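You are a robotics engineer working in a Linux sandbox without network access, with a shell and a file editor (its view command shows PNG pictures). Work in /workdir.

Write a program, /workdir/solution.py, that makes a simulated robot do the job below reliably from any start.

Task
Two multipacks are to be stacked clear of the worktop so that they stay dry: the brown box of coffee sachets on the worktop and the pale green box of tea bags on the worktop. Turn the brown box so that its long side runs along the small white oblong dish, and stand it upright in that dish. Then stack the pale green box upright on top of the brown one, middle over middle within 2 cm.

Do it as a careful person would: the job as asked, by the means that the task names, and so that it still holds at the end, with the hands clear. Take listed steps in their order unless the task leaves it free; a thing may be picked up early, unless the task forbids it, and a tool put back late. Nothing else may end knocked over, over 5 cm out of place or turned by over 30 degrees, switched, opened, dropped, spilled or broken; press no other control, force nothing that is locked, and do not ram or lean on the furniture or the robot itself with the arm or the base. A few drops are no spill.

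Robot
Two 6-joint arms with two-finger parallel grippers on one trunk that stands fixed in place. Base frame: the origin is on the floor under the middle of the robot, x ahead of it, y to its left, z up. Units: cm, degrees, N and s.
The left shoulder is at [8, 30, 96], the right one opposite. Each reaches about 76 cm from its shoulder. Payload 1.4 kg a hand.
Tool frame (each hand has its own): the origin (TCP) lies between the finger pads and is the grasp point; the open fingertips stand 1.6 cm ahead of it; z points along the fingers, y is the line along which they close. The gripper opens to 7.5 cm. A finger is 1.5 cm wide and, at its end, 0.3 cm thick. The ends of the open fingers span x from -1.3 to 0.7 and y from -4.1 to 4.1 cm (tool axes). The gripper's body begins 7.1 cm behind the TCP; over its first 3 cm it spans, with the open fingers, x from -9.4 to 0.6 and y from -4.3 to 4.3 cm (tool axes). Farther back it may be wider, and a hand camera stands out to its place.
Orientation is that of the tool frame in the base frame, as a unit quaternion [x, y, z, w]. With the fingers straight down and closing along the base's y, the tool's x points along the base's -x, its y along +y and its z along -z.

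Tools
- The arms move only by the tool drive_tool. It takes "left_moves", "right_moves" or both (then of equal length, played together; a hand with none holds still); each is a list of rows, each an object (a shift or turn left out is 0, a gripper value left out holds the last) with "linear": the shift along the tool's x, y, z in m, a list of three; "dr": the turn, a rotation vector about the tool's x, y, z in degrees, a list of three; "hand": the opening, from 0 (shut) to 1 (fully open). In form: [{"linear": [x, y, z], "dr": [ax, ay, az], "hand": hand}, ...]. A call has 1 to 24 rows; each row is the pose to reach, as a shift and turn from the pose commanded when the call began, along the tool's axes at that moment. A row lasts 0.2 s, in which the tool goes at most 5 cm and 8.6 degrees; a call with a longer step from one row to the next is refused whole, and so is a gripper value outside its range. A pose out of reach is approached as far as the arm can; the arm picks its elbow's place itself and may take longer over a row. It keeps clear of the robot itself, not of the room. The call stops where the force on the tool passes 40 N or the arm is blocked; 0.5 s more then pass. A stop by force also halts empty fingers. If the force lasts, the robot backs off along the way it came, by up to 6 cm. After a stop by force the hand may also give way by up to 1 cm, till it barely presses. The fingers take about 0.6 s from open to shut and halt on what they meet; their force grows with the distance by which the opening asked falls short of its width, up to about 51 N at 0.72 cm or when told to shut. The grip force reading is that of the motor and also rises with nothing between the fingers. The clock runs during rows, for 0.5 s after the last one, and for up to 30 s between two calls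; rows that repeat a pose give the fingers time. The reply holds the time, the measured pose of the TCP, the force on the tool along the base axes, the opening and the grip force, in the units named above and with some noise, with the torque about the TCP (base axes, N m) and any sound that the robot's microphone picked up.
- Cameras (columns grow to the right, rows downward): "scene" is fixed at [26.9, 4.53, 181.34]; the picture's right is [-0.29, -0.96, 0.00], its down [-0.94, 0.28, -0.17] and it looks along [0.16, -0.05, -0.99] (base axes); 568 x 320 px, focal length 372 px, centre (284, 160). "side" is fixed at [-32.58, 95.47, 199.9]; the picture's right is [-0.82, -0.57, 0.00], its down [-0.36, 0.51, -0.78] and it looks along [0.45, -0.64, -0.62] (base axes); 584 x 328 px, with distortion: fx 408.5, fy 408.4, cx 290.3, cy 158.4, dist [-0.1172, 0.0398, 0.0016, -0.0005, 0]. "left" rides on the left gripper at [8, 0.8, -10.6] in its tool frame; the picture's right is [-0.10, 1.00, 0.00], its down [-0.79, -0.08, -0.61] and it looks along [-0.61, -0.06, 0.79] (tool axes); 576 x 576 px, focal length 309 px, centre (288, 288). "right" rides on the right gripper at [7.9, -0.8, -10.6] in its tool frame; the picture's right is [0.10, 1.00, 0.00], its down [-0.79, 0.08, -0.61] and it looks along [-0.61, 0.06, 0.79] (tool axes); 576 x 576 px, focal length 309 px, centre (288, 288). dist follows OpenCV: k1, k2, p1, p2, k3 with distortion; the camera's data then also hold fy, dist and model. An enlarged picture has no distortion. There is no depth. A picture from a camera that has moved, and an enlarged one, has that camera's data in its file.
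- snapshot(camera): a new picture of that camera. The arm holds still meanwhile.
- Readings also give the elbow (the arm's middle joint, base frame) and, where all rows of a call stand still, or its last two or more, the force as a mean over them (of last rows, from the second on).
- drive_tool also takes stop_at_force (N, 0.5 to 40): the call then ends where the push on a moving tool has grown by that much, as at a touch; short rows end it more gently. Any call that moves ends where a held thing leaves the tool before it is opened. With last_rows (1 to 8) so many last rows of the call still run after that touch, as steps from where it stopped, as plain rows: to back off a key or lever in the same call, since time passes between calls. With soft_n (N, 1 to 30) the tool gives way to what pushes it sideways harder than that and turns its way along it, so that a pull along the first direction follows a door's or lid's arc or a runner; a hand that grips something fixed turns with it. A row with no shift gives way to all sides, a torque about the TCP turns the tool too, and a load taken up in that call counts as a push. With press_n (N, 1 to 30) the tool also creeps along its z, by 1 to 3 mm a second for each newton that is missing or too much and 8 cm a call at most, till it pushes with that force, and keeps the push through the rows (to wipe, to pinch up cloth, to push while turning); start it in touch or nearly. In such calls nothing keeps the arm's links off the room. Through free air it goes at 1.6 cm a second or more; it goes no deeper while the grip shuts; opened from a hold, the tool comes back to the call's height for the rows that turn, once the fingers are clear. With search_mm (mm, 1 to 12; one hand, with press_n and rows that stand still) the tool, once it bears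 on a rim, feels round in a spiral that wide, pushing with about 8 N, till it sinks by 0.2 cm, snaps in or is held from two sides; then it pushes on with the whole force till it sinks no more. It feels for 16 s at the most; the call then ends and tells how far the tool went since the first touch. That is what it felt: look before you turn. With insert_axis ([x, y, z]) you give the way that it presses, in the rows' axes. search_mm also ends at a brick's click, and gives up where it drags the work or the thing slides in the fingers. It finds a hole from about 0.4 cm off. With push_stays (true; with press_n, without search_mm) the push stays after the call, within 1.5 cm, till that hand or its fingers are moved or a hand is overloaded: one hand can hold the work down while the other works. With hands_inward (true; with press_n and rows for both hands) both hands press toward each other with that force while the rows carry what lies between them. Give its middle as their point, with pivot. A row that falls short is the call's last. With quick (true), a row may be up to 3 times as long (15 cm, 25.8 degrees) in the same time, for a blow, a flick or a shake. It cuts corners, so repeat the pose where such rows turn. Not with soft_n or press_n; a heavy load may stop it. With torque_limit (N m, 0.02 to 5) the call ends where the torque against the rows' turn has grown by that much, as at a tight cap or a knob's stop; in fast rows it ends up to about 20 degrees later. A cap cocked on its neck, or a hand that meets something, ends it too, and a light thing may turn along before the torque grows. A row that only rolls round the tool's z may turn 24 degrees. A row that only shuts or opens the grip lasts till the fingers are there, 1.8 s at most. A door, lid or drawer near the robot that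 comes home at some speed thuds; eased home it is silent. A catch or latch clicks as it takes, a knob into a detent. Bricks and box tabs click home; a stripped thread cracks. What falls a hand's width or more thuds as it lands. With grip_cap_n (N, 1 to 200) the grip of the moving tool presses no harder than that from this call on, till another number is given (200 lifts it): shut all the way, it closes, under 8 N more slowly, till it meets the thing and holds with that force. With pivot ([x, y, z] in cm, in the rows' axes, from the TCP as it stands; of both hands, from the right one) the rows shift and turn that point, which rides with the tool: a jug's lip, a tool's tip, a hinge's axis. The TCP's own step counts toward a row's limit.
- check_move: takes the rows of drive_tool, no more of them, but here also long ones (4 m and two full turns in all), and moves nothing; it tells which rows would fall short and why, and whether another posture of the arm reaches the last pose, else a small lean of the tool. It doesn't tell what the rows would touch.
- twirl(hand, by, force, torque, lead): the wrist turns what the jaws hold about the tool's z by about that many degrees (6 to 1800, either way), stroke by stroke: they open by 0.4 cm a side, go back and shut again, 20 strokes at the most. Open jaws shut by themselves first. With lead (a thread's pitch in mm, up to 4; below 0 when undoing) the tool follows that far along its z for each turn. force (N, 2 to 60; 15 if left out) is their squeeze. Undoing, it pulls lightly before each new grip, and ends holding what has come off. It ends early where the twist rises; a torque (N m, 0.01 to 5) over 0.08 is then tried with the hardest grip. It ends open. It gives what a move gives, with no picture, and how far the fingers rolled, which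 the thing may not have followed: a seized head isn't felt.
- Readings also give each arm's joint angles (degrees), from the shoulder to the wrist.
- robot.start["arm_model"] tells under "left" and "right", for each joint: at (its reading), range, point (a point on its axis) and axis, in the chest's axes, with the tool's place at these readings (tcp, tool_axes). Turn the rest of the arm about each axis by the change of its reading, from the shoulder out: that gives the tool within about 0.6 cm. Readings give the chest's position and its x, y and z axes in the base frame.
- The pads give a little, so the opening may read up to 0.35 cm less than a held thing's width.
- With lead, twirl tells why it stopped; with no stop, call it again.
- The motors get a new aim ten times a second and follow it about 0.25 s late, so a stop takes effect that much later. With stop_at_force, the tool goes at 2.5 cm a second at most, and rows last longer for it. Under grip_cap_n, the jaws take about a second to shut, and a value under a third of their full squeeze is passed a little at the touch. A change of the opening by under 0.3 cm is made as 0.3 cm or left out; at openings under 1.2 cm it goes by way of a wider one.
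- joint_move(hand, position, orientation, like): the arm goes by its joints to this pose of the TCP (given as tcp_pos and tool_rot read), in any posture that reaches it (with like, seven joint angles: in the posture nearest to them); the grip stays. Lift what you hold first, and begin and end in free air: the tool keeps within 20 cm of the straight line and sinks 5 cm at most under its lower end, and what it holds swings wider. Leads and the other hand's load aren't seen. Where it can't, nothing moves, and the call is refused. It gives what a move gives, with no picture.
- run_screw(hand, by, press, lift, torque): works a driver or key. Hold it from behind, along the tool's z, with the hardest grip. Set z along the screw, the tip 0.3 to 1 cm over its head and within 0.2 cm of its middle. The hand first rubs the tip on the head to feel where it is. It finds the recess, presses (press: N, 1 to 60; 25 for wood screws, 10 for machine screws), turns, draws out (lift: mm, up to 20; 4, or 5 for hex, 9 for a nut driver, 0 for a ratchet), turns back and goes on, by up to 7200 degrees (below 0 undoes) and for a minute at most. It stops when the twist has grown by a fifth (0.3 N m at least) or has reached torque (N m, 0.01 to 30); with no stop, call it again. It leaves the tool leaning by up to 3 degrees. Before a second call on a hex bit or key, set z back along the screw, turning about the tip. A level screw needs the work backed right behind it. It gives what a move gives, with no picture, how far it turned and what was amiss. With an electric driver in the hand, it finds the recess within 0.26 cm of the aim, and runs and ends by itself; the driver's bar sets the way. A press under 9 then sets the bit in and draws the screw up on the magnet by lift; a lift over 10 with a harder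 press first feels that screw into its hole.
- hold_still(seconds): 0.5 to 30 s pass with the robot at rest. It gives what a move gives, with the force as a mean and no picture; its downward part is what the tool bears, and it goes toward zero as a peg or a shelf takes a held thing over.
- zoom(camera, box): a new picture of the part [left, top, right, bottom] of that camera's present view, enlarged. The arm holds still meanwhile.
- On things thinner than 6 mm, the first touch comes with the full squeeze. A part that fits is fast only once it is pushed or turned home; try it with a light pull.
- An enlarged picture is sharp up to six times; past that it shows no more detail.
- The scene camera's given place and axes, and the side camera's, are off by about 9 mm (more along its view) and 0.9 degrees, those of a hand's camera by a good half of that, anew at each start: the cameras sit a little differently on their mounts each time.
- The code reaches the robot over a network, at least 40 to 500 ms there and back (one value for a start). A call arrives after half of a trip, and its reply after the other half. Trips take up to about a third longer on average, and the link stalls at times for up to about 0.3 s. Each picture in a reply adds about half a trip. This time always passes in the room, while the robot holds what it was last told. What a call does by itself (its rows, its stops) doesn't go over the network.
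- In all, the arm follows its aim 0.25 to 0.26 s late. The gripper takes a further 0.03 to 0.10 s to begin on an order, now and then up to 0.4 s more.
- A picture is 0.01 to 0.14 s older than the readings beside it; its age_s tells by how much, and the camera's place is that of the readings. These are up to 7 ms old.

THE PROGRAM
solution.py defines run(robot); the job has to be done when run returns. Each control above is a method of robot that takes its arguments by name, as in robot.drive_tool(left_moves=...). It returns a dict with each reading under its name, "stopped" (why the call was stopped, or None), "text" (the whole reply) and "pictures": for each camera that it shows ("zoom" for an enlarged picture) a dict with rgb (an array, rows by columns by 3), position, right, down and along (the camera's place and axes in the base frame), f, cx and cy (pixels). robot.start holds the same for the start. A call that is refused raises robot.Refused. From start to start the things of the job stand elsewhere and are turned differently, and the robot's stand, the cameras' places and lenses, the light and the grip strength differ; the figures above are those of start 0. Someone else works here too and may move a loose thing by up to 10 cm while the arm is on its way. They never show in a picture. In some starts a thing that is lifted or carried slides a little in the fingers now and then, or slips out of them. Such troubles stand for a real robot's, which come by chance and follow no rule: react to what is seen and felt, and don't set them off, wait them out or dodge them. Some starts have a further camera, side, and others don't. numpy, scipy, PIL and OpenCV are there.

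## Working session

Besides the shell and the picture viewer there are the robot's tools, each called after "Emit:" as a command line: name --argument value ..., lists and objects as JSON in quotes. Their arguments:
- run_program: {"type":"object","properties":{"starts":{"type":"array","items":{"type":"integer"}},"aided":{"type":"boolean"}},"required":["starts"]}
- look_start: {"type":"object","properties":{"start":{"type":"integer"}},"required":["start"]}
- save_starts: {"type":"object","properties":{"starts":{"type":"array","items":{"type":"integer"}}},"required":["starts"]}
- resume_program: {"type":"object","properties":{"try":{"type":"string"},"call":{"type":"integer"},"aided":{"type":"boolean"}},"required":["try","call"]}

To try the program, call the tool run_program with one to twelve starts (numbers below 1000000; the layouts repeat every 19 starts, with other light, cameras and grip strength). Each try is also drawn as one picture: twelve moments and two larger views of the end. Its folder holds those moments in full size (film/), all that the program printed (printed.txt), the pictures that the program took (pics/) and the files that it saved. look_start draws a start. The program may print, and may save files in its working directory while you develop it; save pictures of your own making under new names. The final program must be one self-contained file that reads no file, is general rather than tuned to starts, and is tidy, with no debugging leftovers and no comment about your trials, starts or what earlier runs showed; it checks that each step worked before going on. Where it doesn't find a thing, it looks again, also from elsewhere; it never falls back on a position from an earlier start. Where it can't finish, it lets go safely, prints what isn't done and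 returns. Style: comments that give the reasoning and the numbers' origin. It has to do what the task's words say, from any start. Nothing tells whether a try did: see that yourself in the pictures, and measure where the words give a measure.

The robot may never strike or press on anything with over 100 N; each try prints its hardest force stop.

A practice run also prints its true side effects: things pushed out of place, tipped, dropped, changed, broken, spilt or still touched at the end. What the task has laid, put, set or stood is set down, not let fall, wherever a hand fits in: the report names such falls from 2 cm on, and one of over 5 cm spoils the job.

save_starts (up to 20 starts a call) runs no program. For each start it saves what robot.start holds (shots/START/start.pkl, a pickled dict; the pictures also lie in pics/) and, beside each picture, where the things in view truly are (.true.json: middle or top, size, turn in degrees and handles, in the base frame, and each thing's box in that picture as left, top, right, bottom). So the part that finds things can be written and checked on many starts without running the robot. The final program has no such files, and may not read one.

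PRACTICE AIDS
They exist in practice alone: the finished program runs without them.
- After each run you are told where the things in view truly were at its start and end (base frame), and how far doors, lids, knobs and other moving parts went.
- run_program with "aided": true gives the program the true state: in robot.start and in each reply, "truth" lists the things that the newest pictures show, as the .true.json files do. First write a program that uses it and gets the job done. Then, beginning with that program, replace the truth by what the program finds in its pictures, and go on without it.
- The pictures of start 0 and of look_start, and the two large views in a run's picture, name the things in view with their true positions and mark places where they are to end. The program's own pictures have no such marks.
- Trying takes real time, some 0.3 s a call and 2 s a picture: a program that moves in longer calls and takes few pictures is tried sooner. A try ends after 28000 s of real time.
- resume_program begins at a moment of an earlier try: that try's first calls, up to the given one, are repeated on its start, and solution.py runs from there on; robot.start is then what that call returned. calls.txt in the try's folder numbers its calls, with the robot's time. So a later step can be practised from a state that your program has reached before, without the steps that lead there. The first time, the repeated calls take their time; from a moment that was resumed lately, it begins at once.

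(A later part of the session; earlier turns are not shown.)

```bash
cd /workdir/dev; cat p2_plan.py
```

```text
# ---------------------------------------------------------------- planning

STAND_OFF = 10.0        # fingertips 3 cm short of a box that they are about to grip
HOVER = 3.5             # a carried box's foot over its goal: clears the 1.2 cm rim after a slide
MIN_MARGIN = 5.0        # joint room kept for the corrections that the cameras ask for
REGRIP_COST = 4.0       # an extra move weighs as much as a tight one
OUTLINE = np.array([(x, y, z) for x in (-0.5, 0, 0.5) for y in (-0.5, 0.5)
                    for z in (0, 0.5, 1)])


class Planner:
    """Chooses grips, paths and viewpoints among the things as they were last seen."""

    def __init__(self, arms, things, spots, failed):
        self.arms, self.things, self.spots, self.failed = arms, things, spots, failed
        # Only the floor plan round the robot and the spots where things have stood is known
        # to be free; walls and the kettle lie outside it.
        corners = [spot[:2] for spot in spots]
        for arm in arms:
            corners += [*arm.balls(arm.home)[0][0, :, :2], arm.base[:2] * [-2, 1.4]]
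        self.hull = ConvexHull(corners).equations

    def other(self, arm):
        return next(a for a in self.arms if a is not arm)

    def room(self, arm, poses, skip=(), load=None, rival=None):
        """The least free distance along `poses`, for the arm and a load (name, pose in the tool)."""
        centres, radii = arm.balls(poses)
        outside = (centres[..., :2] @ self.hull[:, :2].T + self.hull[:, 2]).max(-1)
        # 12 cm round the things is free of anything tall; the trunk reaches to x = 12.
        rooms = [12 - outside - radii, centres[..., 2] - radii - WORKTOP + 1,
                 CEILING + 4 - centres[..., 2] - radii, centres[:, :len(arm.HAND), 0] - 14]
        if load:
            outline = apply(poses @ load[1], OUTLINE * SIZE[load[0]])
            centres = np.concatenate([centres, outline], 1)
            radii = np.concatenate([radii, np.full(len(OUTLINE), -1.0)])
            skip = (*skip, load[0])
        rooms += [box_distance(centres, T, SIZE[name]) - radii
                  for name, T in self.things.items() if name not in skip]
        if rival is not None:
            theirs, their_radii = self.other(arm).balls(rival)
            theirs, their_radii = theirs.reshape(-1, 3), np.tile(their_radii, len(theirs))
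            mine = centres.reshape(-1, 3)
            squares = (mine ** 2).sum(1)[:, None] + (theirs ** 2).sum(1) - 2 * mine @ theirs.T
            rooms.append((np.sqrt(np.maximum(squares, 0)) - their_radii).min(1)
                         - np.tile(radii, len(centres)))
        return min(r.min() for r in rooms)

    def best_way(self, arm, ways, enough=3.5, **obstacles):
        """The first way with room and reach to spare, or else the roomiest: (room, way)."""
        best = (-np.inf, None)
        for way in ways:
            poses = sampled(way)
            margins = arm.margin(poses)
            if margins.min() < min(2.0, margins[0] - 0.5):
                continue
            room = self.room(arm, poses, **obstacles)
            if room >= min(enough, self.room(arm, poses[[0, -1]], **obstacles) - 0.3):
                return room, way
            best = max(best, (room, way), key=lambda option: option[0])
        return best

    def free_way(self, arm, start, end):
        """A way for the empty hand, straight or by higher and nearer poses; None if blocked."""
        rest = lookouts(arm)[0]
        escapes = [[[], [raised(backed(T, 3), 4)], [raised(backed(T, 3), 10)], [raised(T, 16)],
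                    [backed(T, 8)]] for T in (start, end)]
        options = [[start, *a, *via, *b, end] for via in ([], [rest], [raised(rest, 6)])
                   for a in escapes[0] for b in escapes[1]]
        options.sort(key=lambda way: sum(gap(A, B)[0] + 3 for A, B in zip(way, way[1:])))
        room, way = self.best_way(arm, options, rival=self.other(arm).reading)
        # A hand that starts close to something may still leave, if it gets no closer.
        tight = self.room(arm, start[None], rival=self.other(arm).reading) - 0.3
        return way if room > min(0.5, tight) else None

    def carry_way(self, arm, name, grip, start, end, rival=None):
        """Poses that take the gripped box from `start` to `end`, as low as is safe: (room, way)."""
        over_all = WORKTOP + 1 + BOX_HEIGHT + HOVER
        ways = []
        for height in (max(start[2, 3], end[2, 3]), max(over_all, end[2, 3])):
            for leave, arrive in ((0.6, 1), (0.4, 1), (0.2, 1), (0, 1), (0.3, 0.7)):
                middle = between(start, end, (leave, arrive))
                middle[:, 2, 3] = height
                ways.append([T @ grip for T in (start, *middle, end)])
        room, way = self.best_way(arm, ways, load=(name, inverse(grip)), rival=rival)
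        return room, [T @ inverse(grip) for T in way or ()]

    def grips(self):
        """Tool poses in a box's frame, each with a cost.

        Only the 4.5 cm side fits the jaws. A grip over the middle takes no twist from the
        weight, and 3.5 cm under the top leaves some hold after a slide. A flat hand has to
        grip higher, as its camera hangs under it.
        """
        for heading, tilt, short in itertools.product((0, 180), range(-20, 90, 5), (0, 1.5)):
            height = np.interp(tilt, (65, 80), (9.5, 11.0))
            grip = upright((0, 0, 0), heading) @ pose((-short, 0, height), hand_axes(0, tilt))
            yield grip, abs(tilt - 50) / 30 + short / 2

    def reach_cost(self, arm, name, tool, clear):
        """What it costs to hold the box at `tool` and to be `clear` of it; infinite if impossible."""
        poses = np.array([tool, *between(tool, clear, (0.5, 1)), raised(tool, HOVER)])
        margin = arm.margin(poses).min()
        if margin < MIN_MARGIN:
            return np.inf
        room = self.room(arm, poses, skip=(name,))
        return np.inf if room < 1.5 else max(0, 18 - margin) / 8 + max(0, 4.5 - room)

    def leaving_cost(self, arm, name, tool):
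        return min(self.reach_cost(arm, name, tool, end) + rank / 5
                   for rank, end in enumerate(exits(tool)))

    def way_out(self, arm, skip):
        """The pose to which an open hand best withdraws from where it is."""
        def merit(end):
            poses = between(arm.tool, end, (0.4, 0.7, 1))
            return min(self.room(arm, poses, skip), 3) + min(arm.margin(poses).min(), 10) / 4
        return max(exits(arm.tool), key=merit)

    def rest(self, arm, swing=0, tilt=38):
        """The nearest lookout that leaves a hand's width round the arm, or else the roomiest."""
        poses = [T for T in lookouts(arm, swing, tilt) if arm.margin(T)[0] > 2] or lookouts(arm)
        return max(poses, key=lambda T: min(self.room(arm, T[None]), 8))

    def transfers(self, name, source, goals, most=6):
        """The cheapest few ways to move a box to one of `goals` (pose, cost) in one grip."""
        options = []
        for arm, (grip, cost) in itertools.product(self.arms, self.grips()):
            cost += self.reach_cost(arm, name, source @ grip, backed(source @ grip, STAND_OFF))
            if cost == np.inf:
                continue
            cost += 2 * sum(who is arm and np.dot(gap(T, source @ grip), (1, 0.25)) < 4
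                            for who, T in self.failed)
            margins = arm.margin(np.array([raised(goal @ grip, HOVER) for goal, _ in goals]))
            options += [(cost + extra, margin, arm, grip, goal)
                        for (goal, extra), margin in zip(goals, margins) if margin > MIN_MARGIN]
        options.sort(key=lambda option: option[0] + max(0, 18 - option[1]) / 8)
        found = []
        for cost, _, arm, grip, goal in options:
            cost += self.leaving_cost(arm, name, goal @ grip)
            if cost == np.inf:
                continue
            room, way = self.carry_way(arm, name, grip, raised(source, HOVER), raised(goal, HOVER))
            if room > 1.5:
                found.append(dict(cost=cost + max(0, 3 - room), name=name, arm=arm, grip=grip,
                                  source=source, goal=goal, way=way))
                if len(found) == most:
                    break
        return sorted(found, key=lambda plan: plan["cost"])

    def goals(self, name):
        """Poses in which the box counts as placed, each with a cost."""
        if name == "brown":
            dish = self.things["dish"]
            return [(dish @ upright(UP * DISH_FLOOR, yaw), 0.0) for yaw in (0, 180)]
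        # The task leaves the upper box's turn free; in line with the lower one it stands best.
        brown = self.things["brown"]
        return [(brown @ upright(UP * BOX_HEIGHT, yaw), abs(skew(yaw, 0)) / 12)
                for yaw in range(0, 360, 15)]

    def stands(self, name):
        """Poses on spots of the worktop where things have stood and that are free now."""
        spots = []
        for spot in reversed(self.spots):
            taken = [T[:3, 3] for other, T in self.things.items() if other != name]
            if (spot[2] < WORKTOP + 1 and all(np.linalg.norm(spot - p) > 10.5 for p in taken)
                    and all(np.linalg.norm(spot - p) > 2 for p in spots)):
                spots.append(spot)
        box = self.things[name]
        return [(upright(spot, yaw_of(box) + yaw),
                 abs(yaw) / 60 + np.linalg.norm(spot - box[:3, 3]) / 10)
                for spot in spots for yaw in range(-90, 91, 15)]

    def route(self, name, later):
        """The move to the goal, or the first of two where a new grip on the way is safer.

        The move to the goal is made among the things as the planner `later` has them.
        """
        source, goals = self.things[name], later.goals(name)
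        options = [(plan["cost"], dict(plan, final=True))
                   for plan in later.transfers(name, source, goals)[:1]]
        # Where the box stands, the worktop is known to be flat and free, so it is turned there;
        # only if nothing else works is it also brought part of the way.
        for share in (0, 0.25, 0.5):
            if options and (share or options[0][0] < REGRIP_COST):
                break
            place = source[:3, 3] + share * (goals[0][0][:3, 3] - source[:3, 3]) * [1, 1, 0]
            for yaw in range(-90, 91, 15):
                stop = upright(place, yaw_of(source) + yaw)
                first = self.transfers(name, source, [(stop, abs(yaw) / 200)], most=2)
                second = later.transfers(name, stop, goals, most=2) if first else []
                if second:
                    cost = REGRIP_COST + first[0]["cost"] / 2 + second[0]["cost"]
                    options.append((cost, dict(first[0], final=False)))
        return min(options, key=lambda option: option[0])[1] if options else None

    def next_move(self, brown_is_placed):
        green = self.things["green"]
        if brown_is_placed:
            plan = self.route("green", self)
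        elif green[2, 3] > WORKTOP + BOX_HEIGHT / 2:
            # The lower box has to be set right, so the upper one comes off first.
            plans = self.transfers("green", green, self.stands("green"))
            plan = dict(plans[0], final=False) if plans else None
        else:
            # In the dish, the brown box may stand just where the hand has to be for the
            # green one. The green one is then turned first, while it can still be reached.
            later = Planner(self.arms, dict(self.things, brown=self.goals("brown")[0][0]),
                            self.spots, self.failed)
            plan = self.route("green", later)
            if plan is None or plan["final"]:
                plan = self.route("brown", self)
        if plan is None:
            raise Trouble("no grip reaches both a box and its place")
        return plan

    def delivery(self, name, arm, goals):
        """A plan for the box that the arm holds already, to the best of `goals` within reach."""
        source = self.things[name]
        grip = inverse(source) @ arm.tool
        start = upright(source[:3, 3], yaw_of(source))
        options = [(extra + self.leaving_cost(arm, name, goal @ grip), goal) for goal, extra in goals]
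        for cost, goal in sorted(options, key=lambda option: option[0]):
            room, way = self.carry_way(arm, name, grip, start, raised(goal, HOVER))
            if cost < np.inf and room > 1:
                return dict(name=name, arm=arm, grip=grip, source=source, goal=goal, way=way)
        return None

    def viewpoint(self, plan, avoid=()):
        """A pose from which the idle hand's camera watches the box being set down."""
        worker, watcher = plan["arm"], self.other(plan["arm"])
        goal, grip = plan["goal"], plan["grip"]
        ends = [plan["source"] @ grip, goal @ grip]
        swept = np.concatenate([sampled(plan["way"])[::2] @ grip, ends,
                                [backed(T, STAND_OFF) for T in ends], [worker.reading]])
        # The view should take in the carried box and the whole of what it is set on.
        low = WORKTOP - goal[2, 3]
        marks = apply(goal, np.array([(x, y, z) for x in (-4.5, 4.5) for y in (-3, 3)
                                      for z in (low, 0, HOVER + 6)]))
        aim = marks.mean(0)
        blockers, radii = worker.balls(raised(goal @ grip, HOVER))
        bystanders = [name for name, T in self.things.items()
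                      if name != plan["name"] and gap(T, goal)[0] > 5 - low]
        options = []
        for bearing, distance, slope, glance in itertools.product(
                range(-150, 151, 10), (30, 35, 40, 46), (22, 30, 38, 46, 54), (-15, 0, 15)):
            sight = hand_axes(bearing, 90 - slope)[:, 2]
            eye = aim - distance * sight
            # The picture is free of the fingers from 5 degrees under the tool's z to 29 over it.
            axes = hand_axes(bearing + glance, 90 - slope - 12)
            tool = pose(eye - axes @ Arm.HAND[0, :3], axes)
            corner_on = abs(abs(skew(bearing, yaw_of(goal))) - 60)
            span = 5 + 1.6 * np.ptp(marks[:, 2]) * np.cos(np.radians(slope))
            cost = (abs(distance - max(33, span)) / 10 + abs(slope - 42) / 20 + abs(glance) / 30
                    + corner_on / 60)
            options.append((cost, tool, eye))
        margins = watcher.margin(np.array([tool for _, tool, _ in options]))
        best = (np.inf, None)
        for (cost, tool, eye), margin in sorted(zip(options, margins), key=lambda o: o[0][0]):
            if cost >= best[0]:
                break
            if margin < 8 or any(gap(tool, T)[0] < 8 for T in avoid):
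                continue
            hidden = behind_balls(eye, marks, blockers[0], radii)
            for name in bystanders:
                hidden |= behind_box(eye, marks, self.things[name], SIZE[name] + 2)
            cost += 8 * hidden.mean()
            if cost < best[0]:
                room = self.room(watcher, tool[None], rival=swept)
                if room > 4:
                    best = min(best, (cost + max(0, 8 - room) / 2, tool), key=lambda o: o[0])
        return self.rest(watcher) if best[1] is None else best[1]


def exits(tool):
    """Ways off a box that keep the fingers in their plane: straight back, or more steeply."""
    return backed(tool, STAND_OFF), raised(backed(tool, 4), 6), raised(tool, 8)


def lookouts(arm, swing=0, tilt=38):
    """Poses above and beside the things, with the camera facing the room between the arms."""
    side = np.sign(arm.base[1])
    return [pose((x, side * y, z), hand_axes(-side * (48 + swing), tilt))
            for x, y, z in ((36, 25, 107), (35, 30, 110), (34, 35, 114), (34, 40, 117))]


def behind_balls(eye, points, centres, radii):
    """Which points are hidden from the eye by one of the balls."""
    rays = points - eye
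    share = np.clip(rays @ (centres - eye).T / (rays ** 2).sum(1)[:, None], 0, 1)
    nearest = eye + share[..., None] * rays[:, None]
    return (np.linalg.norm(nearest - centres, axis=-1) < radii).any(1)


def behind_box(eye, points, T, size):
    """Which points are hidden from the eye by a box that stands at pose T."""
    origin = (eye - T[:3, 3]) @ T[:3, :3] - UP * size[2] / 2
    rays = (points - eye) @ T[:3, :3] + 1e-9
    near, far = np.sort([(-size / 2 - origin) / rays, (size / 2 - origin) / rays], axis=0)
    enter, leave = near.max(1), far.min(1)
    return (enter < leave) & (enter < 1) & (leave > 0)
```

```bash
cd /workdir/dev; cat p5_job.py
```

```text
# ---------------------------------------------------------------- the job

GRIP_FORCE = 30         # N: some ten times what the 190 g box needs, and it leaves no dent
HOLDING = (3.9, 5.0)    # openings that mean the 4.5 cm box is between the pads
MOVES = 14              # the job takes two to four; the rest is for starting over
STEPS = dict(brown="the brown box is not seen standing along the dish",
             green="the green box is not seen standing on the brown one")


class Job:
    def __init__(self, robot):
        self.robot = robot
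        self.arms = [Arm(name, robot.start) for name in ("left", "right")]
        self.eyes = Eyes(robot, self.arms)
        self.failed = []                # grips (arm, tool pose) that came to nothing
        self.setbacks = 0               # troubles since the held box was picked up

    @property
    def planner(self):
        return Planner(self.arms, self.eyes.things, self.eyes.spots, self.failed)

    # ------------------------------------------------------------ moving

    def drive(self, arm, rows, **options):
        try:
            reply = self.robot.drive_tool(**{f"{arm.name}_moves": rows}, **options)
        except self.robot.Refused as refusal:
            raise Trouble(f"a move was refused: {refusal}") from None
        for each in self.arms:
            each.read(reply)
        if self.eyes.held and self.eyes.held[1] is arm and arm.width < HOLDING[0]:
            name = self.eyes.held[0]
            self.eyes.let_go()
            raise Trouble(f"{TITLE[name]} has slipped out of the fingers")
        if reply["stopped"]:
            raise Trouble(f"the {arm.name} hand was stopped: {reply['stopped']}")

    def follow(self, arm, way, speed):
        """Take the tool along `way` at `speed` cm/s, easing in and out of each leg.

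        The rows are reckoned from where the hand is, not from where it was sent, so each
        move also makes up for what the soft joints left undone.
        """
        way, poses = [arm.tool, *way], []
        for A, B in zip(way, way[1:]):
            distance, angle = gap(A, B)
            # A row lasts 0.2 s and may turn 8.6 degrees; eased, the longest is 1.57 times the mean.
            count = int(1.57 * max(distance / (0.2 * speed), angle / 8)) + 1
            poses += list(between(A, B, (1 - np.cos(np.pi * np.arange(1, count + 1) / count)) / 2))
        poses = [arm.reading, *(T @ inverse(arm.error) for T in poses)]
        for first in range(0, len(poses) - 1, 24):
            steps = [inverse(poses[first]) @ T for T in poses[first + 1:first + 25]]
            self.drive(arm, [dict(linear=list(T[:3, 3] / 100), dr=list(turn_vector(T[:3, :3])))
                             for T in steps])

    def settle(self, arm, T, speed, slack=0.25):
        """Go to a pose, and again while the hand trails by over `slack` cm or 4 degrees per cm."""
        for _ in range(4):
            distance, angle = gap(arm.tool, T)
            if distance < slack and angle < 4 * slack:
                break
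            self.follow(arm, [T], speed)

    def travel(self, arm, T):
        """Take an empty hand to a pose; returns whether there was a free way."""
        distance, angle = gap(arm.tool, T)
        if distance < 1.5 and angle < 5:
            return True
        way = self.planner.free_way(arm, arm.tool, T)
        if way:
            self.follow(arm, way[1:], 15)
        return bool(way)

    def open(self, arm):
        self.drive(arm, [dict(hand=1)] * 4)

    def retire(self, swing=0, tilt=38):
        """Bring the empty hands to their lookouts, the one nearer the things first."""
        arms = [arm for arm in self.arms if not self.eyes.held or arm is not self.eyes.held[1]]
        arms.sort(key=lambda arm: self.planner.room(arm, arm.tool[None]))
        for arm in arms * 2:        # one may have had to wait for the other
            self.travel(arm, self.planner.rest(arm, swing, tilt))

    # ------------------------------------------------------------ looking

    def survey(self):
        """Find all three things, from the lookouts and, if need be, with the cameras swung."""
        for swing, tilt in ((0, 38), (0, 52), (-25, 38), (25, 38), (0, 22)):
            self.retire(swing, tilt)
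            fit = self.eyes.survey()
            unsure = [name for name in SIZE if not fit.is_sure(name) and not self.eyes.holds(name)]
            if not unsure:
                return
        raise Trouble("not found standing: " + ", ".join(map(TITLE.get, unsure)))

    def is_placed(self, name):
        """Whether the box stands where the task wants it, with a margin for the cameras' errors."""
        things = self.eyes.things
        if len(things) < len(SIZE) or self.eyes.holds(name) or lean_of(things[name]) > UPRIGHT:
            return False
        box, under = things[name], things[SUPPORT[name]]
        x, y, z = (inverse(under) @ box)[:3, 3]
        if name == "green":
            return np.hypot(x, y) < 1.3 and abs(z - BOX_HEIGHT) < 1
        # The dish's floor leaves 1.45 cm all round the box. Once the green box is off the
        # worktop, a little more turn is let pass rather than undoing the stack.
        allowed = 11 if things["green"][2, 3] > WORKTOP + 2 else 7
        return (max(abs(x), abs(y)) < 1.8 and abs(z - DISH_FLOOR) < 1
                and abs(skew(yaw_of(box), yaw_of(under))) < allowed)

    def watch(self, plan, arms=None, sought=()):
        """Look, and give the plan up if something that it counts on has been moved."""
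        fit = self.eyes.look(arms, sought)
        for name, T in self.eyes.placed.items():
            was = plan["things"][name]
            if gap(T, was)[0] > 2 or abs(skew(yaw_of(T), yaw_of(was))) > 12:
                raise Trouble(f"{TITLE[name]} has been moved")
        return fit

    def check(self, plan, arms=None):
        """Look at the held box and at its place; returns the goal as that now lies."""
        name = plan["name"]
        under = [SUPPORT[name]] if plan["final"] and not arms else []
        fit = self.watch(plan, arms, under)
        for each in (name, *under):
            if not fit.witnesses(each):
                raise Trouble(f"{TITLE[each]} is not seen")
        if not plan["final"]:
            return plan["goal"]
        return min((T for T, _ in self.planner.goals(name)), key=lambda T: gap(T, plan["goal"])[1])

    # ------------------------------------------------------------ handling a box

    def close_in(self, plan):
        """Bring the open jaws round the box in short steps, looking after each."""
        name, arm = plan["name"], plan["arm"]
        if not self.travel(arm, backed(plan["source"] @ plan["grip"], STAND_OFF)):
            raise Trouble(f"there is no free way to {TITLE[name]}")
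        distance = STAND_OFF
        for _ in range(10):
            fit = self.watch(plan, self.arms if distance == STAND_OFF else [arm], [name])
            if arm.name not in fit.witnesses(name):
                raise Trouble(f"{TITLE[name]} is not seen")
            # The open jaws leave 1.5 cm a side; the hand goes on only while well within that.
            target = self.eyes.things[name] @ plan["grip"]
            miss = inverse(backed(target, distance)) @ arm.tool
            if abs(miss[1, 3]) < 0.5 and np.all(np.less(gap(miss, np.eye(4)), (1, 4))):
                if distance == 0:
                    return
                distance -= STAND_OFF / 4
            self.settle(arm, backed(target, distance), 8)
        raise Trouble(f"the hand does not line up with {TITLE[name]}")

    def pick(self, plan):
        name, arm = plan["name"], plan["arm"]
        self.failed.append((arm, plan["source"] @ plan["grip"]))
        self.close_in(plan)
        self.drive(arm, [dict(hand=0)] * 5, grip_cap_n=GRIP_FORCE)
        if not HOLDING[0] < arm.width < HOLDING[1]:
            raise Trouble(f"the jaws shut to {arm.width} cm on {TITLE[name]}")
        self.failed.pop()
        self.setbacks = 0
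        self.eyes.grasp(name, arm, self.eyes.things[name])
        # The arm sags by some 2.5 cm as it takes the weight, so the lift is made up in steps.
        start = arm.tool
        for height in (1.2, 1.5, HOVER, HOVER):
            self.follow(arm, [raised(start, height)], 6)

    def tool_for(self, box):
        """The tool pose that brings the held box to this pose, as it now sits in the fingers."""
        return box @ inverse(self.eyes.held[2])

    def hold_is_poor(self):
        """Whether the box has slid so far that the pads' middle is about to leave it."""
        x, _, z = inverse(self.eyes.held[2])[:3, 3]
        return min(SIZE["brown"][0] / 2 - abs(x), BOX_HEIGHT - z) < 0.8

    def carry(self, plan):
        """Follow the way in short legs, looking before each for a slide in the fingers."""
        arm, way = plan["arm"], plan["way"]
        for A, B in zip(way, way[1:]):
            distance, angle = gap(A, B)
            count = int(np.ceil(max(distance / 6, angle / 25) - 0.2))
            for box in between(A, B, np.arange(1, count + 1) / count) if count else ():
                self.check(plan, self.arms)
                here = self.eyes.things[plan["name"]]
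                if (plan["final"] and self.hold_is_poor()
                        and gap(here, plan["source"])[0] < gap(here, plan["goal"])[0]):
                    raise Trouble(f"{TITLE[plan['name']]} has slid in the fingers")
                self.settle(arm, self.tool_for(box), 8, slack=0.7)

    def set_down(self, plan):
        """Bring the box over its goal by eye, then halfway down, then lower it till it stands."""
        name, arm, height = plan["name"], plan["arm"], HOVER
        for _ in range(10):
            goal = self.check(plan)
            box = self.eyes.things[name]
            aside = np.linalg.norm((box - goal)[:2, 3])
            if aside < (0.7 if height == HOVER else 0.4) and gap(box, goal)[1] < 4:
                if height < HOVER and self.touch_down(plan, goal):
                    return
                height = HOVER / 2      # still clears the dish's rim
            self.settle(arm, self.tool_for(raised(goal, height)), 5)
        raise Trouble(f"{TITLE[name]} does not come to stand on its place")

    def sink(self, arm, target):
        """Lower the tool to `target` or a little past it; returns whether it came to rest on the way.

        The force reading is too rough for 2 N, but the soft arm just stops on contact. Friction
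        can hold it for a step or two as well, so three still steps are waited for.
        """
        still = 0
        while still < 3 and arm.tool[2, 3] > target[2, 3] - 1.2:
            level = arm.tool[2, 3]
            self.follow(arm, [raised(target, level - 0.4 - target[2, 3])], 4)
            still = still + 1 if level - arm.tool[2, 3] < 0.1 else 0
        return still == 3

    def touch_down(self, plan, goal):
        """Lower the box; returns whether it is then felt and seen to stand on the goal."""
        rests = self.sink(plan["arm"], self.tool_for(goal))
        goal = self.check(plan)
        box = self.eyes.things[plan["name"]]
        foot = apply(box, OUTLINE * SIZE[plan["name"]])[:, 2].min()
        return (rests and foot < goal[2, 3] + 0.7 and lean_of(box) < 8
                and np.linalg.norm((box - goal)[:2, 3]) < 0.9)

    def release(self, arm):
        name = self.eyes.held[0]
        self.eyes.let_go()
        self.open(arm)
        self.follow(arm, [self.planner.way_out(arm, [name])], 6)
        self.eyes.look()

    # ------------------------------------------------------------ the whole

    def plan_delivery(self):
        """A plan for the box in hand: to its place, or else to a free spot for a new grip."""
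        name, arm, _ = self.eyes.held
        planner = self.planner
        if (self.setbacks < 3 and not self.hold_is_poor()
                and (name == "brown" or self.is_placed("brown"))):
            plan = planner.delivery(name, arm, planner.goals(name))
            if plan:
                return dict(plan, final=True)
        plan = planner.delivery(name, arm, planner.stands(name))
        if not plan:
            raise Trouble(f"there is no place within reach for {TITLE[name]}")
        return dict(plan, final=False)

    def move_box(self, plan):
        plan = dict(plan, things=self.eyes.things)
        arm = plan["arm"]
        self.travel(self.planner.other(arm), self.planner.viewpoint(plan))
        if not self.eyes.held:
            self.pick(plan)
        self.carry(plan)
        self.set_down(plan)
        self.release(arm)

    def back_off(self):
        """After trouble, lift a held box clear of what is under it, and free the other hands."""
        for arm in self.arms:
            if self.eyes.held and arm is self.eyes.held[1]:
                self.follow(arm, [raised(arm.tool, 2)], 6)
                continue
            if arm.width < OPEN - 0.3:
                self.open(arm)
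            if self.planner.room(arm, arm.tool[None]) < 2:
                self.follow(arm, [self.planner.way_out(arm, [])], 6)

    def work(self):
        """Look, move a box, and again, until the stack is seen to stand; returns whether it does."""
        for arm in self.arms:
            self.follow(arm, [raised(arm.tool, 12), lookouts(arm)[0]], 15)
        for _ in range(MOVES):
            try:
                self.survey()
                if self.is_placed("brown") and self.is_placed("green"):
                    return True
                self.move_box(self.plan_delivery() if self.eyes.held
                              else self.planner.next_move(self.is_placed("brown")))
            except Trouble as trouble:
                print(f"Starting over: {trouble}.")
                self.setbacks += 1
                with suppress(Trouble):
                    self.back_off()
        return False

    def give_up(self):
        """Set a held box down, by feel if it can't be done by eye, and take the hands away."""
        if self.eyes.held:
            name, arm, _ = self.eyes.held
            plan = self.planner.delivery(name, arm, self.planner.stands(name))
            with suppress(Trouble):
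                if plan:
                    self.follow(arm, [self.tool_for(box) for box in plan["way"]], 6)
                box = self.eyes.things[name]
                self.sink(arm, self.tool_for(upright([*box[:2, 3], WORKTOP], yaw_of(box))))
        with suppress(Trouble):
            if self.eyes.held:
                self.release(self.eyes.held[1])
            self.retire()
        with suppress(Trouble):
            self.survey()


def run(robot):
    job = Job(robot)
    with suppress(Trouble):
        if job.work():
            print("Done: the brown box stands along the dish and the green box on top of it.")
            return
    job.give_up()
    undone = [text for name, text in STEPS.items() if not job.is_placed(name)]
    print(f"Not done: {'; '.join(undone)}." if undone else "Done.")
```

```bash
cd /workdir/dev; cat p3_vision.py
```

```text
# ---------------------------------------------------------------- vision
#
# The cameras are read up to 6 degrees off, which is 3 cm at the things. So the things'
# outlines and print are fitted to the pictures together with the cameras' own poses: known
# sizes and upright walls pin the cameras down, and what is used afterwards are relative places.

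# The print, measured on the boxes' faces: left, right, bottom, top, and how much lighter
# than the card that block is on the brown and on the green box (grey levels). A bar code blurs
# to the grey of the green card, so the narrow faces are read with green weighted up.
PLAIN, GREENED = (1 / 3, 1 / 3, 1 / 3), (-1, 3, -1)
WIDE_PRINT = [(-4.0, 4.0, -1.0, 1.3, 75, -160),     # foot band
              (1.0, 3.4, 0.3, 1.0, 45, -95),        # weight
              (-2.0, 2.0, 1.6, 2.6, 135, -10),      # saucer
              (-1.3, 1.3, 2.1, 5.0, 175, 20),       # cup
              (1.3, 2.3, 3.2, 4.7, 120, 15),        # handle
              (-1.3, 1.3, 5.0, 5.8, 50, -50),       # drink
              (-2.8, 2.8, 7.2, 7.9, 65, -55),       # subtitle
              (-3.0, 2.9, 8.4, 10.3, 110, -90),     # title
              (-0.8, -0.3, 8.4, 10.3, 0, -90),      # the gap between its words, on the brown box
              (-0.3, 0.2, 8.4, 10.3, 110, 0),       # and on the green one
              (-3.1, 0.3, 11.5, 12.1, 80, -60)]     # brand
NARROW_PRINT = [(-1.8, 1.8, 1.0, 3.6, 180, -20),    # label
                (-1.5, 1.5, 1.5, 3.4, 115, -105),   # bar code
                (-1.8, 1.5, 5.2, 12.0, 40, -25)]    # small print
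PRINT_BLUR = 0.3        # letters merge into blocks


def print_faces(name):
    """Points 0.4 cm apart on a box's four sides, with the print's shade and its slope."""
    faces = []
    for k, blocks in enumerate((NARROW_PRINT, WIDE_PRINT) * 2):
        normal, across, _ = turn(UP * 90 * k).T
        depth, width = SIZE[name][[k % 2, 1 - k % 2]]
        u, z = np.meshgrid((np.arange(width * 10) + 0.5) / 10 - width / 2,
                           (np.arange(BOX_HEIGHT * 10) + 0.5) / 10)
        sketch = np.zeros(u.shape)
        for left, right, bottom, top, *shades in blocks:
            sketch[(left < u) & (u < right) & (bottom < z) & (z < top)] = shades[name == "green"]
        sketch = cv2.GaussianBlur(sketch, (0, 0), 10 * PRINT_BLUR)
        # The hand's shadow falls on a narrow face's upper half and drowns its small print.
        last_row = -3 if blocks is WIDE_PRINT else 70
        u, z, shades, up, right = (values[4:last_row:4, 4:-3:4].reshape(-1, 1)
                                   for values in (u, z, sketch, *np.gradient(sketch, 0.1)))
        faces.append(dict(normal=normal, points=normal * depth / 2 + u * across + z * UP,
                          shades=shades[:, 0], slopes=right * across + up * UP, worth=width / 7.5,
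                          mix=PLAIN if blocks is WIDE_PRINT else GREENED))
    return faces


def prism_edges(foot, top, height, spacing=0.6):
    """Points on a convex prism's edges: place, direction and both faces' normals."""
    foot = np.column_stack([foot, np.zeros(len(foot))])
    top = np.column_stack([top, np.full(len(top), height)])
    ahead = np.roll(np.arange(len(foot)), -1)
    walls = np.cross(foot[ahead] - foot, top - foot)
    edges = []
    for i, j in enumerate(ahead):
        edges += [(foot[i], foot[j], walls[i], -UP), (top[i], top[j], walls[i], UP),
                  (foot[j], top[j], walls[i], walls[j])]
    rows = []
    for a, b, one, other in edges:
        length = np.linalg.norm(b - a)
        count = max(1, round(length / spacing))
        rows += [(a + (k + 0.5) / count * (b - a), (b - a) / length, one, other)
                 for k in range(count)]
    return np.swapaxes(rows, 0, 1)


def oblong(size, radius=0.0, inset=0.0):
    """Corners of an oblong, anticlockwise; rounded ones are cut into three chords."""
    steps = (0, 30, 60, 90) if radius else (0,)
    return np.array([(size[:2] / 2 - radius) * signs + (radius - inset) * turn(UP * angle)[:2, 0]
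                     for k, signs in enumerate(((1, 1), (-1, 1), (-1, -1), (1, -1)))
                     for angle in 90 * k + np.array(steps)])


FACES = {"brown": print_faces("brown"), "green": print_faces("green"), "dish": []}
EDGES = {name: prism_edges(oblong(SIZE[name]), oblong(SIZE[name]), BOX_HEIGHT)
         for name in ("brown", "green")}
EDGES["dish"] = prism_edges(oblong(SIZE["dish"], 1.3, 0.15), oblong(SIZE["dish"], 1.3),
                            SIZE["dish"][2])


def ramp(values, zero, one):
    return np.clip((values - zero) / (one - zero), 0, 1)


def colour_maps(rgb):
    """For each thing, how much each pixel looks like it (0 to 1).

    Colours are log ratios to green, which shade leaves alone, taken against the tiles' white.
    The limits enclose the things' colours from deep shade to full light.
    """
    smooth = cv2.GaussianBlur(rgb.astype(np.float32), (0, 0), 0.8) + 4
    light = smooth.mean(-1)
    red, blue = np.moveaxis(np.log(smooth[..., ::2] / smooth[..., 1:2]), -1, 0)
    tiles = ((light > 110) & (smooth.max(-1) < 252) & (np.abs(red - blue) < 0.25)
             & (np.abs(red + blue) < 0.14))
    if tiles.sum() > 500:
        red, blue = red - np.median(red[tiles]), blue - np.median(blue[tiles])
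    warmth, greenness = red - blue, -(red + blue) / 2
    redness = red / np.maximum(warmth, 0.01)      # 0 is yellow, 1 is red
    brown = (ramp(warmth, 0.15, 0.27) * ramp(warmth * light, 7, 14)
             * ramp(redness, 0.13, 0.23) * ramp(redness, 0.82, 0.7))
    # The card is pale and its print deep green; their mirror image in the worktop is neither.
    green = (ramp(greenness, 0.035, 0.07) * ramp(abs(warmth + greenness / 2 - 0.1), 0.22, 0.13)
             * np.maximum(ramp(light, 32, 55), ramp(greenness * light, 9, 14)))
    # The dish keeps some 12 levels more red than blue even in shade; the worktop is bluish.
    tint, greyish = warmth * light, ramp(abs(greenness - warmth / 5), 0.075, 0.05)
    cream = ramp(light, 30, 50) * ramp(tint, 1, 6) * ramp(tint, 34, 24)
    white = ramp(light, 50, 85) * ramp(warmth, -0.08, -0.02) * ramp(tint, 45, 32)
    # Full light bleaches both the dish and the pale green to the white of the tiles.
    return dict(brown=brown, green=np.maximum(green, 0.5 * ramp(light, 238, 250)),
                dish=greyish * np.maximum(cream, 0.5 * white))


class Link:
    """A frame to be fitted, which carries a camera or a thing at `mount`.

    It is expected at a pose on its parent; `spread` tells how far off that may be, along and
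    about its own axes.
    """

    def __init__(self, expected, spread, mount=np.eye(4), parent=None):
        self.expected, self.spread = expected, np.array(spread, float)
        self.mount, self.parent = mount, parent
        self.set(np.zeros(6))

    def set(self, change):
        self.change = change
        self.local = self.expected @ pose(change[:3], turn(change[3:]))

    @property
    def frame(self):
        return self.parent.frame @ self.local if self.parent else self.local

    @property
    def pose(self):
        return self.frame @ self.mount

    def chain(self):
        return [self, *self.parent.chain()] if self.parent else [self]


class View:
    """One picture, its camera's link, and the arms and fingers that block its sight."""

    def __init__(self, name, picture, link, arms, fingers=()):
        self.name, self.link = name, link
        # How far things may show from where they are expected: what the camera's likely turn
        # makes of half a metre, and a little for the thing itself.
        self.reach = 1.6 + 0.9 * link.spread[3]
        balls = [arm.balls(arm.tool, arm.width) for arm in arms]
        self.blockers = (np.concatenate([centres[0] for centres, _ in balls]),
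                         np.concatenate([radii for _, radii in balls]) + 0.5)
        self.focal = picture["f"]
        self.centre = np.array([picture["cx"], picture["cy"]]) - 0.5
        rgb = picture["rgb"].astype(np.float32)
        # The root evens out the contrast between light and dark parts.
        self.rgb = np.sqrt(cv2.GaussianBlur(rgb, (0, 0), 0.6) + 8)
        self.blurs = {}
        self.greys = {mix: rgb @ np.float32(mix) for mix in (PLAIN, GREENED)}
        self.maps = {name: cv2.GaussianBlur(colour, (0, 0), 0.5)
                     for name, colour in colour_maps(rgb).items()}
        self.whole = np.zeros(rgb.shape[:2], np.float32)
        self.whole[3:-3, 3:-3] = 1
        self.unfingered = self.whole.copy()
        for corners in fingers:
            pixels = self.project(apply(inverse(link.mount), corners))
            cv2.fillConvexPoly(self.unfingered, cv2.convexHull(pixels.astype(np.int32)), 0)

    def project(self, local):
        return self.focal * local[..., :2] / np.maximum(local[..., 2:], 0.5) + self.centre

    def blurred(self, mix, sigma):
        level = round(2 * np.log2(np.clip(sigma, 0.7, 12)))
        if (mix, level) not in self.blurs:
            self.blurs[mix, level] = cv2.GaussianBlur(self.greys[mix], (0, 0), 2 ** (level / 2))
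        return self.blurs[mix, level]

    def between_fingers(self, T):
        return np.linalg.norm(T[:3, 3] + 10 * T[:3, 2] - self.link.frame[:3, 3]) < 5

    def clear(self, T):
        """Where in the picture a thing could show: the fingers hide all but a box between them."""
        return self.whole if self.between_fingers(T) else self.unfingered

    def sight(self, T, points, directions, others):
        """For points on lines of a thing: pixels, the lines' normals there, depths, and if seen."""
        camera = self.link.pose
        local = apply(inverse(camera) @ T, points)
        pixels = self.project(local)
        along = self.project(apply(inverse(camera) @ T, points + 0.05 * directions)) - pixels
        normals = along[:, ::-1] * [1, -1] / (np.linalg.norm(along, axis=1)[:, None] + 1e-9)
        world, eye = apply(T, points), camera[:3, 3]
        seen = (local[:, 2] > 3) & ~behind_balls(eye, world, *self.blockers)
        for name, other in others:
            seen &= ~behind_box(eye, world, other, SIZE[name] + [0.2, 0.2, -0.1])
        return pixels, normals, local[:, 2], seen

    def outline(self, name, T, others):
        """The points on a thing's silhouette that nothing hides, with outward normals."""
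        points, directions, one, other = EDGES[name]
        rays = apply(inverse(T), self.link.pose[None, :3, 3]) - points
        rim = ((one * rays).sum(1) > 0) != ((other * rays).sum(1) > 0)
        if not rim.any():
            return points[rim], None, None, None, 1
        pixels, normals, depths, seen = self.sight(T, points[rim], directions[rim], others)
        normals *= np.sign(((pixels - pixels.mean(0)) * normals).sum(1))[:, None]
        if self.between_fingers(T):
            seen &= points[rim, 2] < BOX_HEIGHT - 1.5       # the top is lost in the hand's shadow
        return points[rim][seen], pixels[seen], normals[seen], depths[seen], rim.sum()

    def faces(self, name, T):
        """The printed faces that are turned to the camera, each with a suitably blurred picture."""
        eye = apply(inverse(T), self.link.pose[None, :3, 3])[0]
        for face in FACES[name]:
            ray = eye - face["points"].mean(0)
            distance = np.linalg.norm(ray)
            squareness = ray @ face["normal"] / distance
            if squareness > 0.3:
                sigma = PRINT_BLUR * self.focal / distance * squareness ** 0.7
                yield face, self.blurred(face["mix"], sigma)


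def lookup(image, pixels):
    """The image's values at (..., 2) pixel places, zero outside it."""
    flat = pixels.reshape(len(pixels), -1, 2).astype(np.float32)
    values = cv2.remap(image, flat, None, cv2.INTER_LINEAR)
    return values.reshape(pixels.shape[:-1] + image.shape[2:])


def levelled(values, heights):
    """Shades less their mean and their trend up the face, which are the light's doing."""
    heights = (heights - heights.mean()) / (np.std(heights) * np.sqrt(len(heights)) + 1e-9)
    return values - values.mean(0) - np.multiply.outer(heights, heights @ values)


def compare_print(face, chosen, greys):
    """How much of a face's pattern the chosen points hold; the pattern; and the greys like it."""
    heights = face["points"][:, 2]
    pattern, greys = levelled(face["shades"][chosen], heights[chosen]), levelled(greys, heights[chosen])
    part = np.sum(pattern ** 2) / np.sum(levelled(face["shades"], heights) ** 2)
    return face["worth"] * part, pattern, greys * np.std(pattern) / (np.std(greys, axis=0) + 1)


def best_shift(view, name, T, others, reach):
    """Slide the thing over the picture by up to `reach` cm; returns (score, pose).

    The score is how much more its colour shows just inside the outline than outside,
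    averaged with how well its print correlates.
    """
    points, pixels, normals, depths, total = view.outline(name, T, others)
    if len(points) < 12:
        return 0.0, T
    scale, clear = view.focal / depths.mean(), view.clear(T)
    steps = np.arange(-reach, reach + 0.01, 0.4)
    shifts = np.stack(np.meshgrid(steps, steps), -1).reshape(-1, 2)
    inside, outside = ((pixels + side * scale * normals)[::2, None] + shifts * scale
                       for side in (-0.4, 0.4))
    shown = lookup(clear, inside) * lookup(clear, outside) * 2 / total
    contrast = lookup(view.maps[name], inside) - 0.8 * lookup(view.maps[name], outside)
    borne, shown = (contrast * shown).sum(0), shown.sum(0)
    for face, grey in view.faces(name, T):
        pixels, _, _, seen = view.sight(T, face["points"][::2], UP, others)
        seen &= lookup(clear, pixels) > 0.99
        if seen.sum() > 12:
            greys = lookup(grey, pixels[seen, None] + shifts * scale)
            part, pattern, greys = compare_print(face, 2 * np.flatnonzero(seen), greys)
            borne += 2 * part * (pattern @ greys) / (pattern @ pattern + 1)
            shown += 2 * part
    scores = borne / np.maximum(shown, 0.3) * (1 - 0.1 * (shifts ** 2).sum(1) / reach ** 2)
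    best = scores.argmax()
    return scores[best], pose(view.link.pose[:3, :2] @ shifts[best]) @ T


def match_outline(view, name, T, others, reach):
    """Match outline points with edges up to `reach` cm along their normals."""
    points, pixels, normals, depths, total = view.outline(name, T, others)
    shown = lookup(view.clear(T), pixels) > 0.99 if len(points) else []
    if np.sum(shown) < 12:
        return
    points, pixels, normals, depths = points[shown], pixels[shown], normals[shown], depths[shown]
    scale = view.focal / depths.mean()
    half, band = int(max(2.5, reach * scale)) + 1, int(np.clip(0.25 * scale, 2, 5))
    offsets = np.arange(-half - band, half + band + 1)
    sideways = np.linspace(-0.24, 0.24, 5)[:, None] * scale * normals[:, None, ::-1] * [1, -1]
    strips = (pixels[:, None] + offsets[:, None] * normals[:, None])[:, :, None] + sideways[:, None]
    rgb, colour = lookup(view.rgb, strips).mean(2), lookup(view.maps[name], strips).mean(2)
    middle = np.arange(band, len(offsets) - band)
    step = np.linalg.norm(rgb[:, middle + 1] - rgb[:, middle - 1], axis=-1)
    inside, outside = (np.mean([colour[:, middle + side * k] for k in range(1, band + 1)], 0)
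                       for side in (-1, 1))
    peaks = (step >= np.roll(step, 1, 1)) & (step > np.roll(step, -1, 1))
    peaks[:, [0, -1]] = False
    peaks &= lookup(view.clear(T), strips[:, middle, 2]) > 0.99
    scores = (peaks * (0.35 * inside + 0.65 * np.maximum(inside - outside, 0))
              * step / (step + 0.8) * (1 - 0.4 * (offsets[middle] / half) ** 2))
    best, rows = np.clip(scores.argmax(1), 1, len(middle) - 2), np.arange(len(points))
    before, peak, after = (step[rows, best + k] for k in (-1, 0, 1))
    fraction = np.clip((after - before) / (2 * (2 * peak - before - after) + 1e-6), -0.5, 0.5)
    found, strength = offsets[middle][best] + fraction, scores[rows, best]
    # An edge is good to about a pixel, and to no better than a millimetre on the thing.
    noise = np.hypot(1.0, 0.1 * view.focal / depths)
    # An edge with the thing's own colour beyond it is no outline of it.
    agrees = (strength > 0.1) & (np.abs(found) < 1.5 * noise) & (outside[rows, best] < 0.75)
    yield (len(points) / total, agrees.sum() / total, points, normals,
           (pixels * normals).sum(1) + found, noise, ramp(strength, 0.05, 0.4))


def match_print(view, name, T, others):
    """Match the print's edges: a shade that is off tells how far, by the print's slope there."""
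    for face, grey in view.faces(name, T):
        points, slopes = face["points"], face["slopes"]
        steepness = np.linalg.norm(slopes, axis=1) + 1e-6
        uphill = slopes / steepness[:, None]
        pixels, normals, depths, seen = view.sight(T, points, np.cross(uphill, face["normal"]), others)
        seen &= lookup(view.clear(T), pixels) > 0.99
        if seen.sum() < 25:
            continue
        part, pattern, greys = compare_print(face, seen, lookup(grey, pixels[seen]))
        likeness = ramp(pattern @ greys / (pattern @ pattern + 1), 0.35, 0.75)
        slips = np.clip((pattern - greys) / steepness[seen], -0.6, 0.6)
        ends = view.project(apply(inverse(view.link.pose) @ T,
                                  points[seen] + slips[:, None] * uphill[seen]))
        weights = likeness * ramp(part, 0.05, 0.25) * ramp(steepness[seen] / steepness.max(), 0.1, 0.8)
        used = np.flatnonzero(seen)[weights > 0]
        yield (part, part * likeness, points[used], normals[used],
               (ends[weights > 0] * normals[used]).sum(1),
               np.hypot(1.0, 0.15 * view.focal / depths[used]), 0.7 * weights[weights > 0])


def find_match(view, name, T, others, reach):
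    """A thing's lines as the picture has them, or None if it is out of sight.

    `shown` is how much of the thing should show and `borne` how much of that does; a whole
    outline and a whole wide face count 1 each.
    """
    parts = [*match_outline(view, name, T, others, reach), *match_print(view, name, T, others)]
    if not parts:
        return None
    shown, borne, *rows = zip(*parts)
    match = dict(zip(("points", "normals", "targets", "noise", "weights"), map(np.concatenate, rows)))
    return dict(match, view=view, shown=sum(shown), borne=sum(borne),
                support=sum(borne) / (sum(shown) + 1e-6))


def adjust(links, matches, tolerance=1.0):
    """Robust least squares for `links`, given pairs of a thing's link and its match."""
    slot = {link: slice(6 * k, 6 * k + 6) for k, link in enumerate(links)}
    stiffness = np.concatenate([link.spread ** -2.0 for link in links])
    for _ in range(3):
        normal = np.diag(stiffness)
        pull = stiffness * np.concatenate([link.change for link in links])
        for thing, match in matches:
            view, normals = match["view"], match["normals"]
            camera = view.link.pose
            world = apply(thing.pose, match["points"])
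            local = apply(inverse(camera), world)
            miss = ((view.project(local) * normals).sum(1) - match["targets"]) / match["noise"]
            slope = np.column_stack([normals, -(normals * local[:, :2]).sum(1) / local[:, 2]])
            slope = slope @ camera[:3, :3].T * (view.focal / local[:, 2] / match["noise"])[:, None]
            jacobian = np.zeros((len(miss), len(stiffness)))
            for chain, sign in ((thing.chain(), 1), (view.link.chain(), -1)):
                for link in filter(slot.__contains__, chain):
                    origin, axes = link.frame[:3, 3], link.frame[:3, :3]
                    lever = np.radians(np.cross(world - origin, slope))
                    jacobian[:, slot[link]] += sign * np.hstack([slope @ axes, lever @ axes])
            weights = match["weights"] / (1 + (miss / tolerance) ** 2)
            normal += jacobian.T @ (jacobian * weights[:, None])
            pull += jacobian.T @ (miss * weights)
        step = np.linalg.solve(normal, pull)
        for link in links:
            link.set(link.change - step[slot[link]])


def refine(view, name, T, others):
    """Fit one thing to one picture from a rough pose; returns (pose, match)."""
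    link = Link(T, (1, 1, 1, 3, 3, 5))
    for reach, tolerance in ((0.9, 4), (0.7, 2.5), (0.5, 1.5), (0.3, 1)):
        match = find_match(view, name, link.pose, others, reach)
        if match:
            adjust([link], [(link, match)], tolerance)
    return link.pose, find_match(view, name, link.pose, others, 0.3)


def spot(view, name, guesses, others, reach, tries=1):
    """Look for a thing near the poses `guesses`; returns the (pose, match) pairs that hold up."""
    rough = sorted((best_shift(view, name, T, others, reach) for T in guesses),
                   key=lambda option: -option[0])
    fits = [refine(view, name, T, others) for score, T in rough[:tries] if score > 0.2]
    return [(T, match) for T, match in fits if trusted(match)]


def trusted(match, support=0.6):
    return match is not None and match["support"] >= support and match["borne"] >= 0.25


def camera_pose(picture):
    axes = np.array([picture["right"], picture["down"], picture["along"]]).T
    return pose(picture["position"], Rotation.from_matrix(axes).as_matrix())


def finger_corners(width):
    """The hand's own fingers and body as convex sets of points in the tool frame."""
    parts = [np.array([(x, y, z) for x in (-9.4, 1) for y in (-8, 8) for z in (-6.6, -9)])]
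    for side in (-1, 1):
        parts.append(np.array([(x, side * (width / 2 + y), z) for x, y, z in (
            (1.0, -0.3, 1.9), (-1.4, -0.3, 1.9), (1.0, 0.7, 1.9), (-1.4, 0.7, 1.9),
            (1.0, -0.3, -7), (-7, -0.3, -7), (1.0, 4.2, -7), (-7, 4.2, -7))]))
    return parts
```

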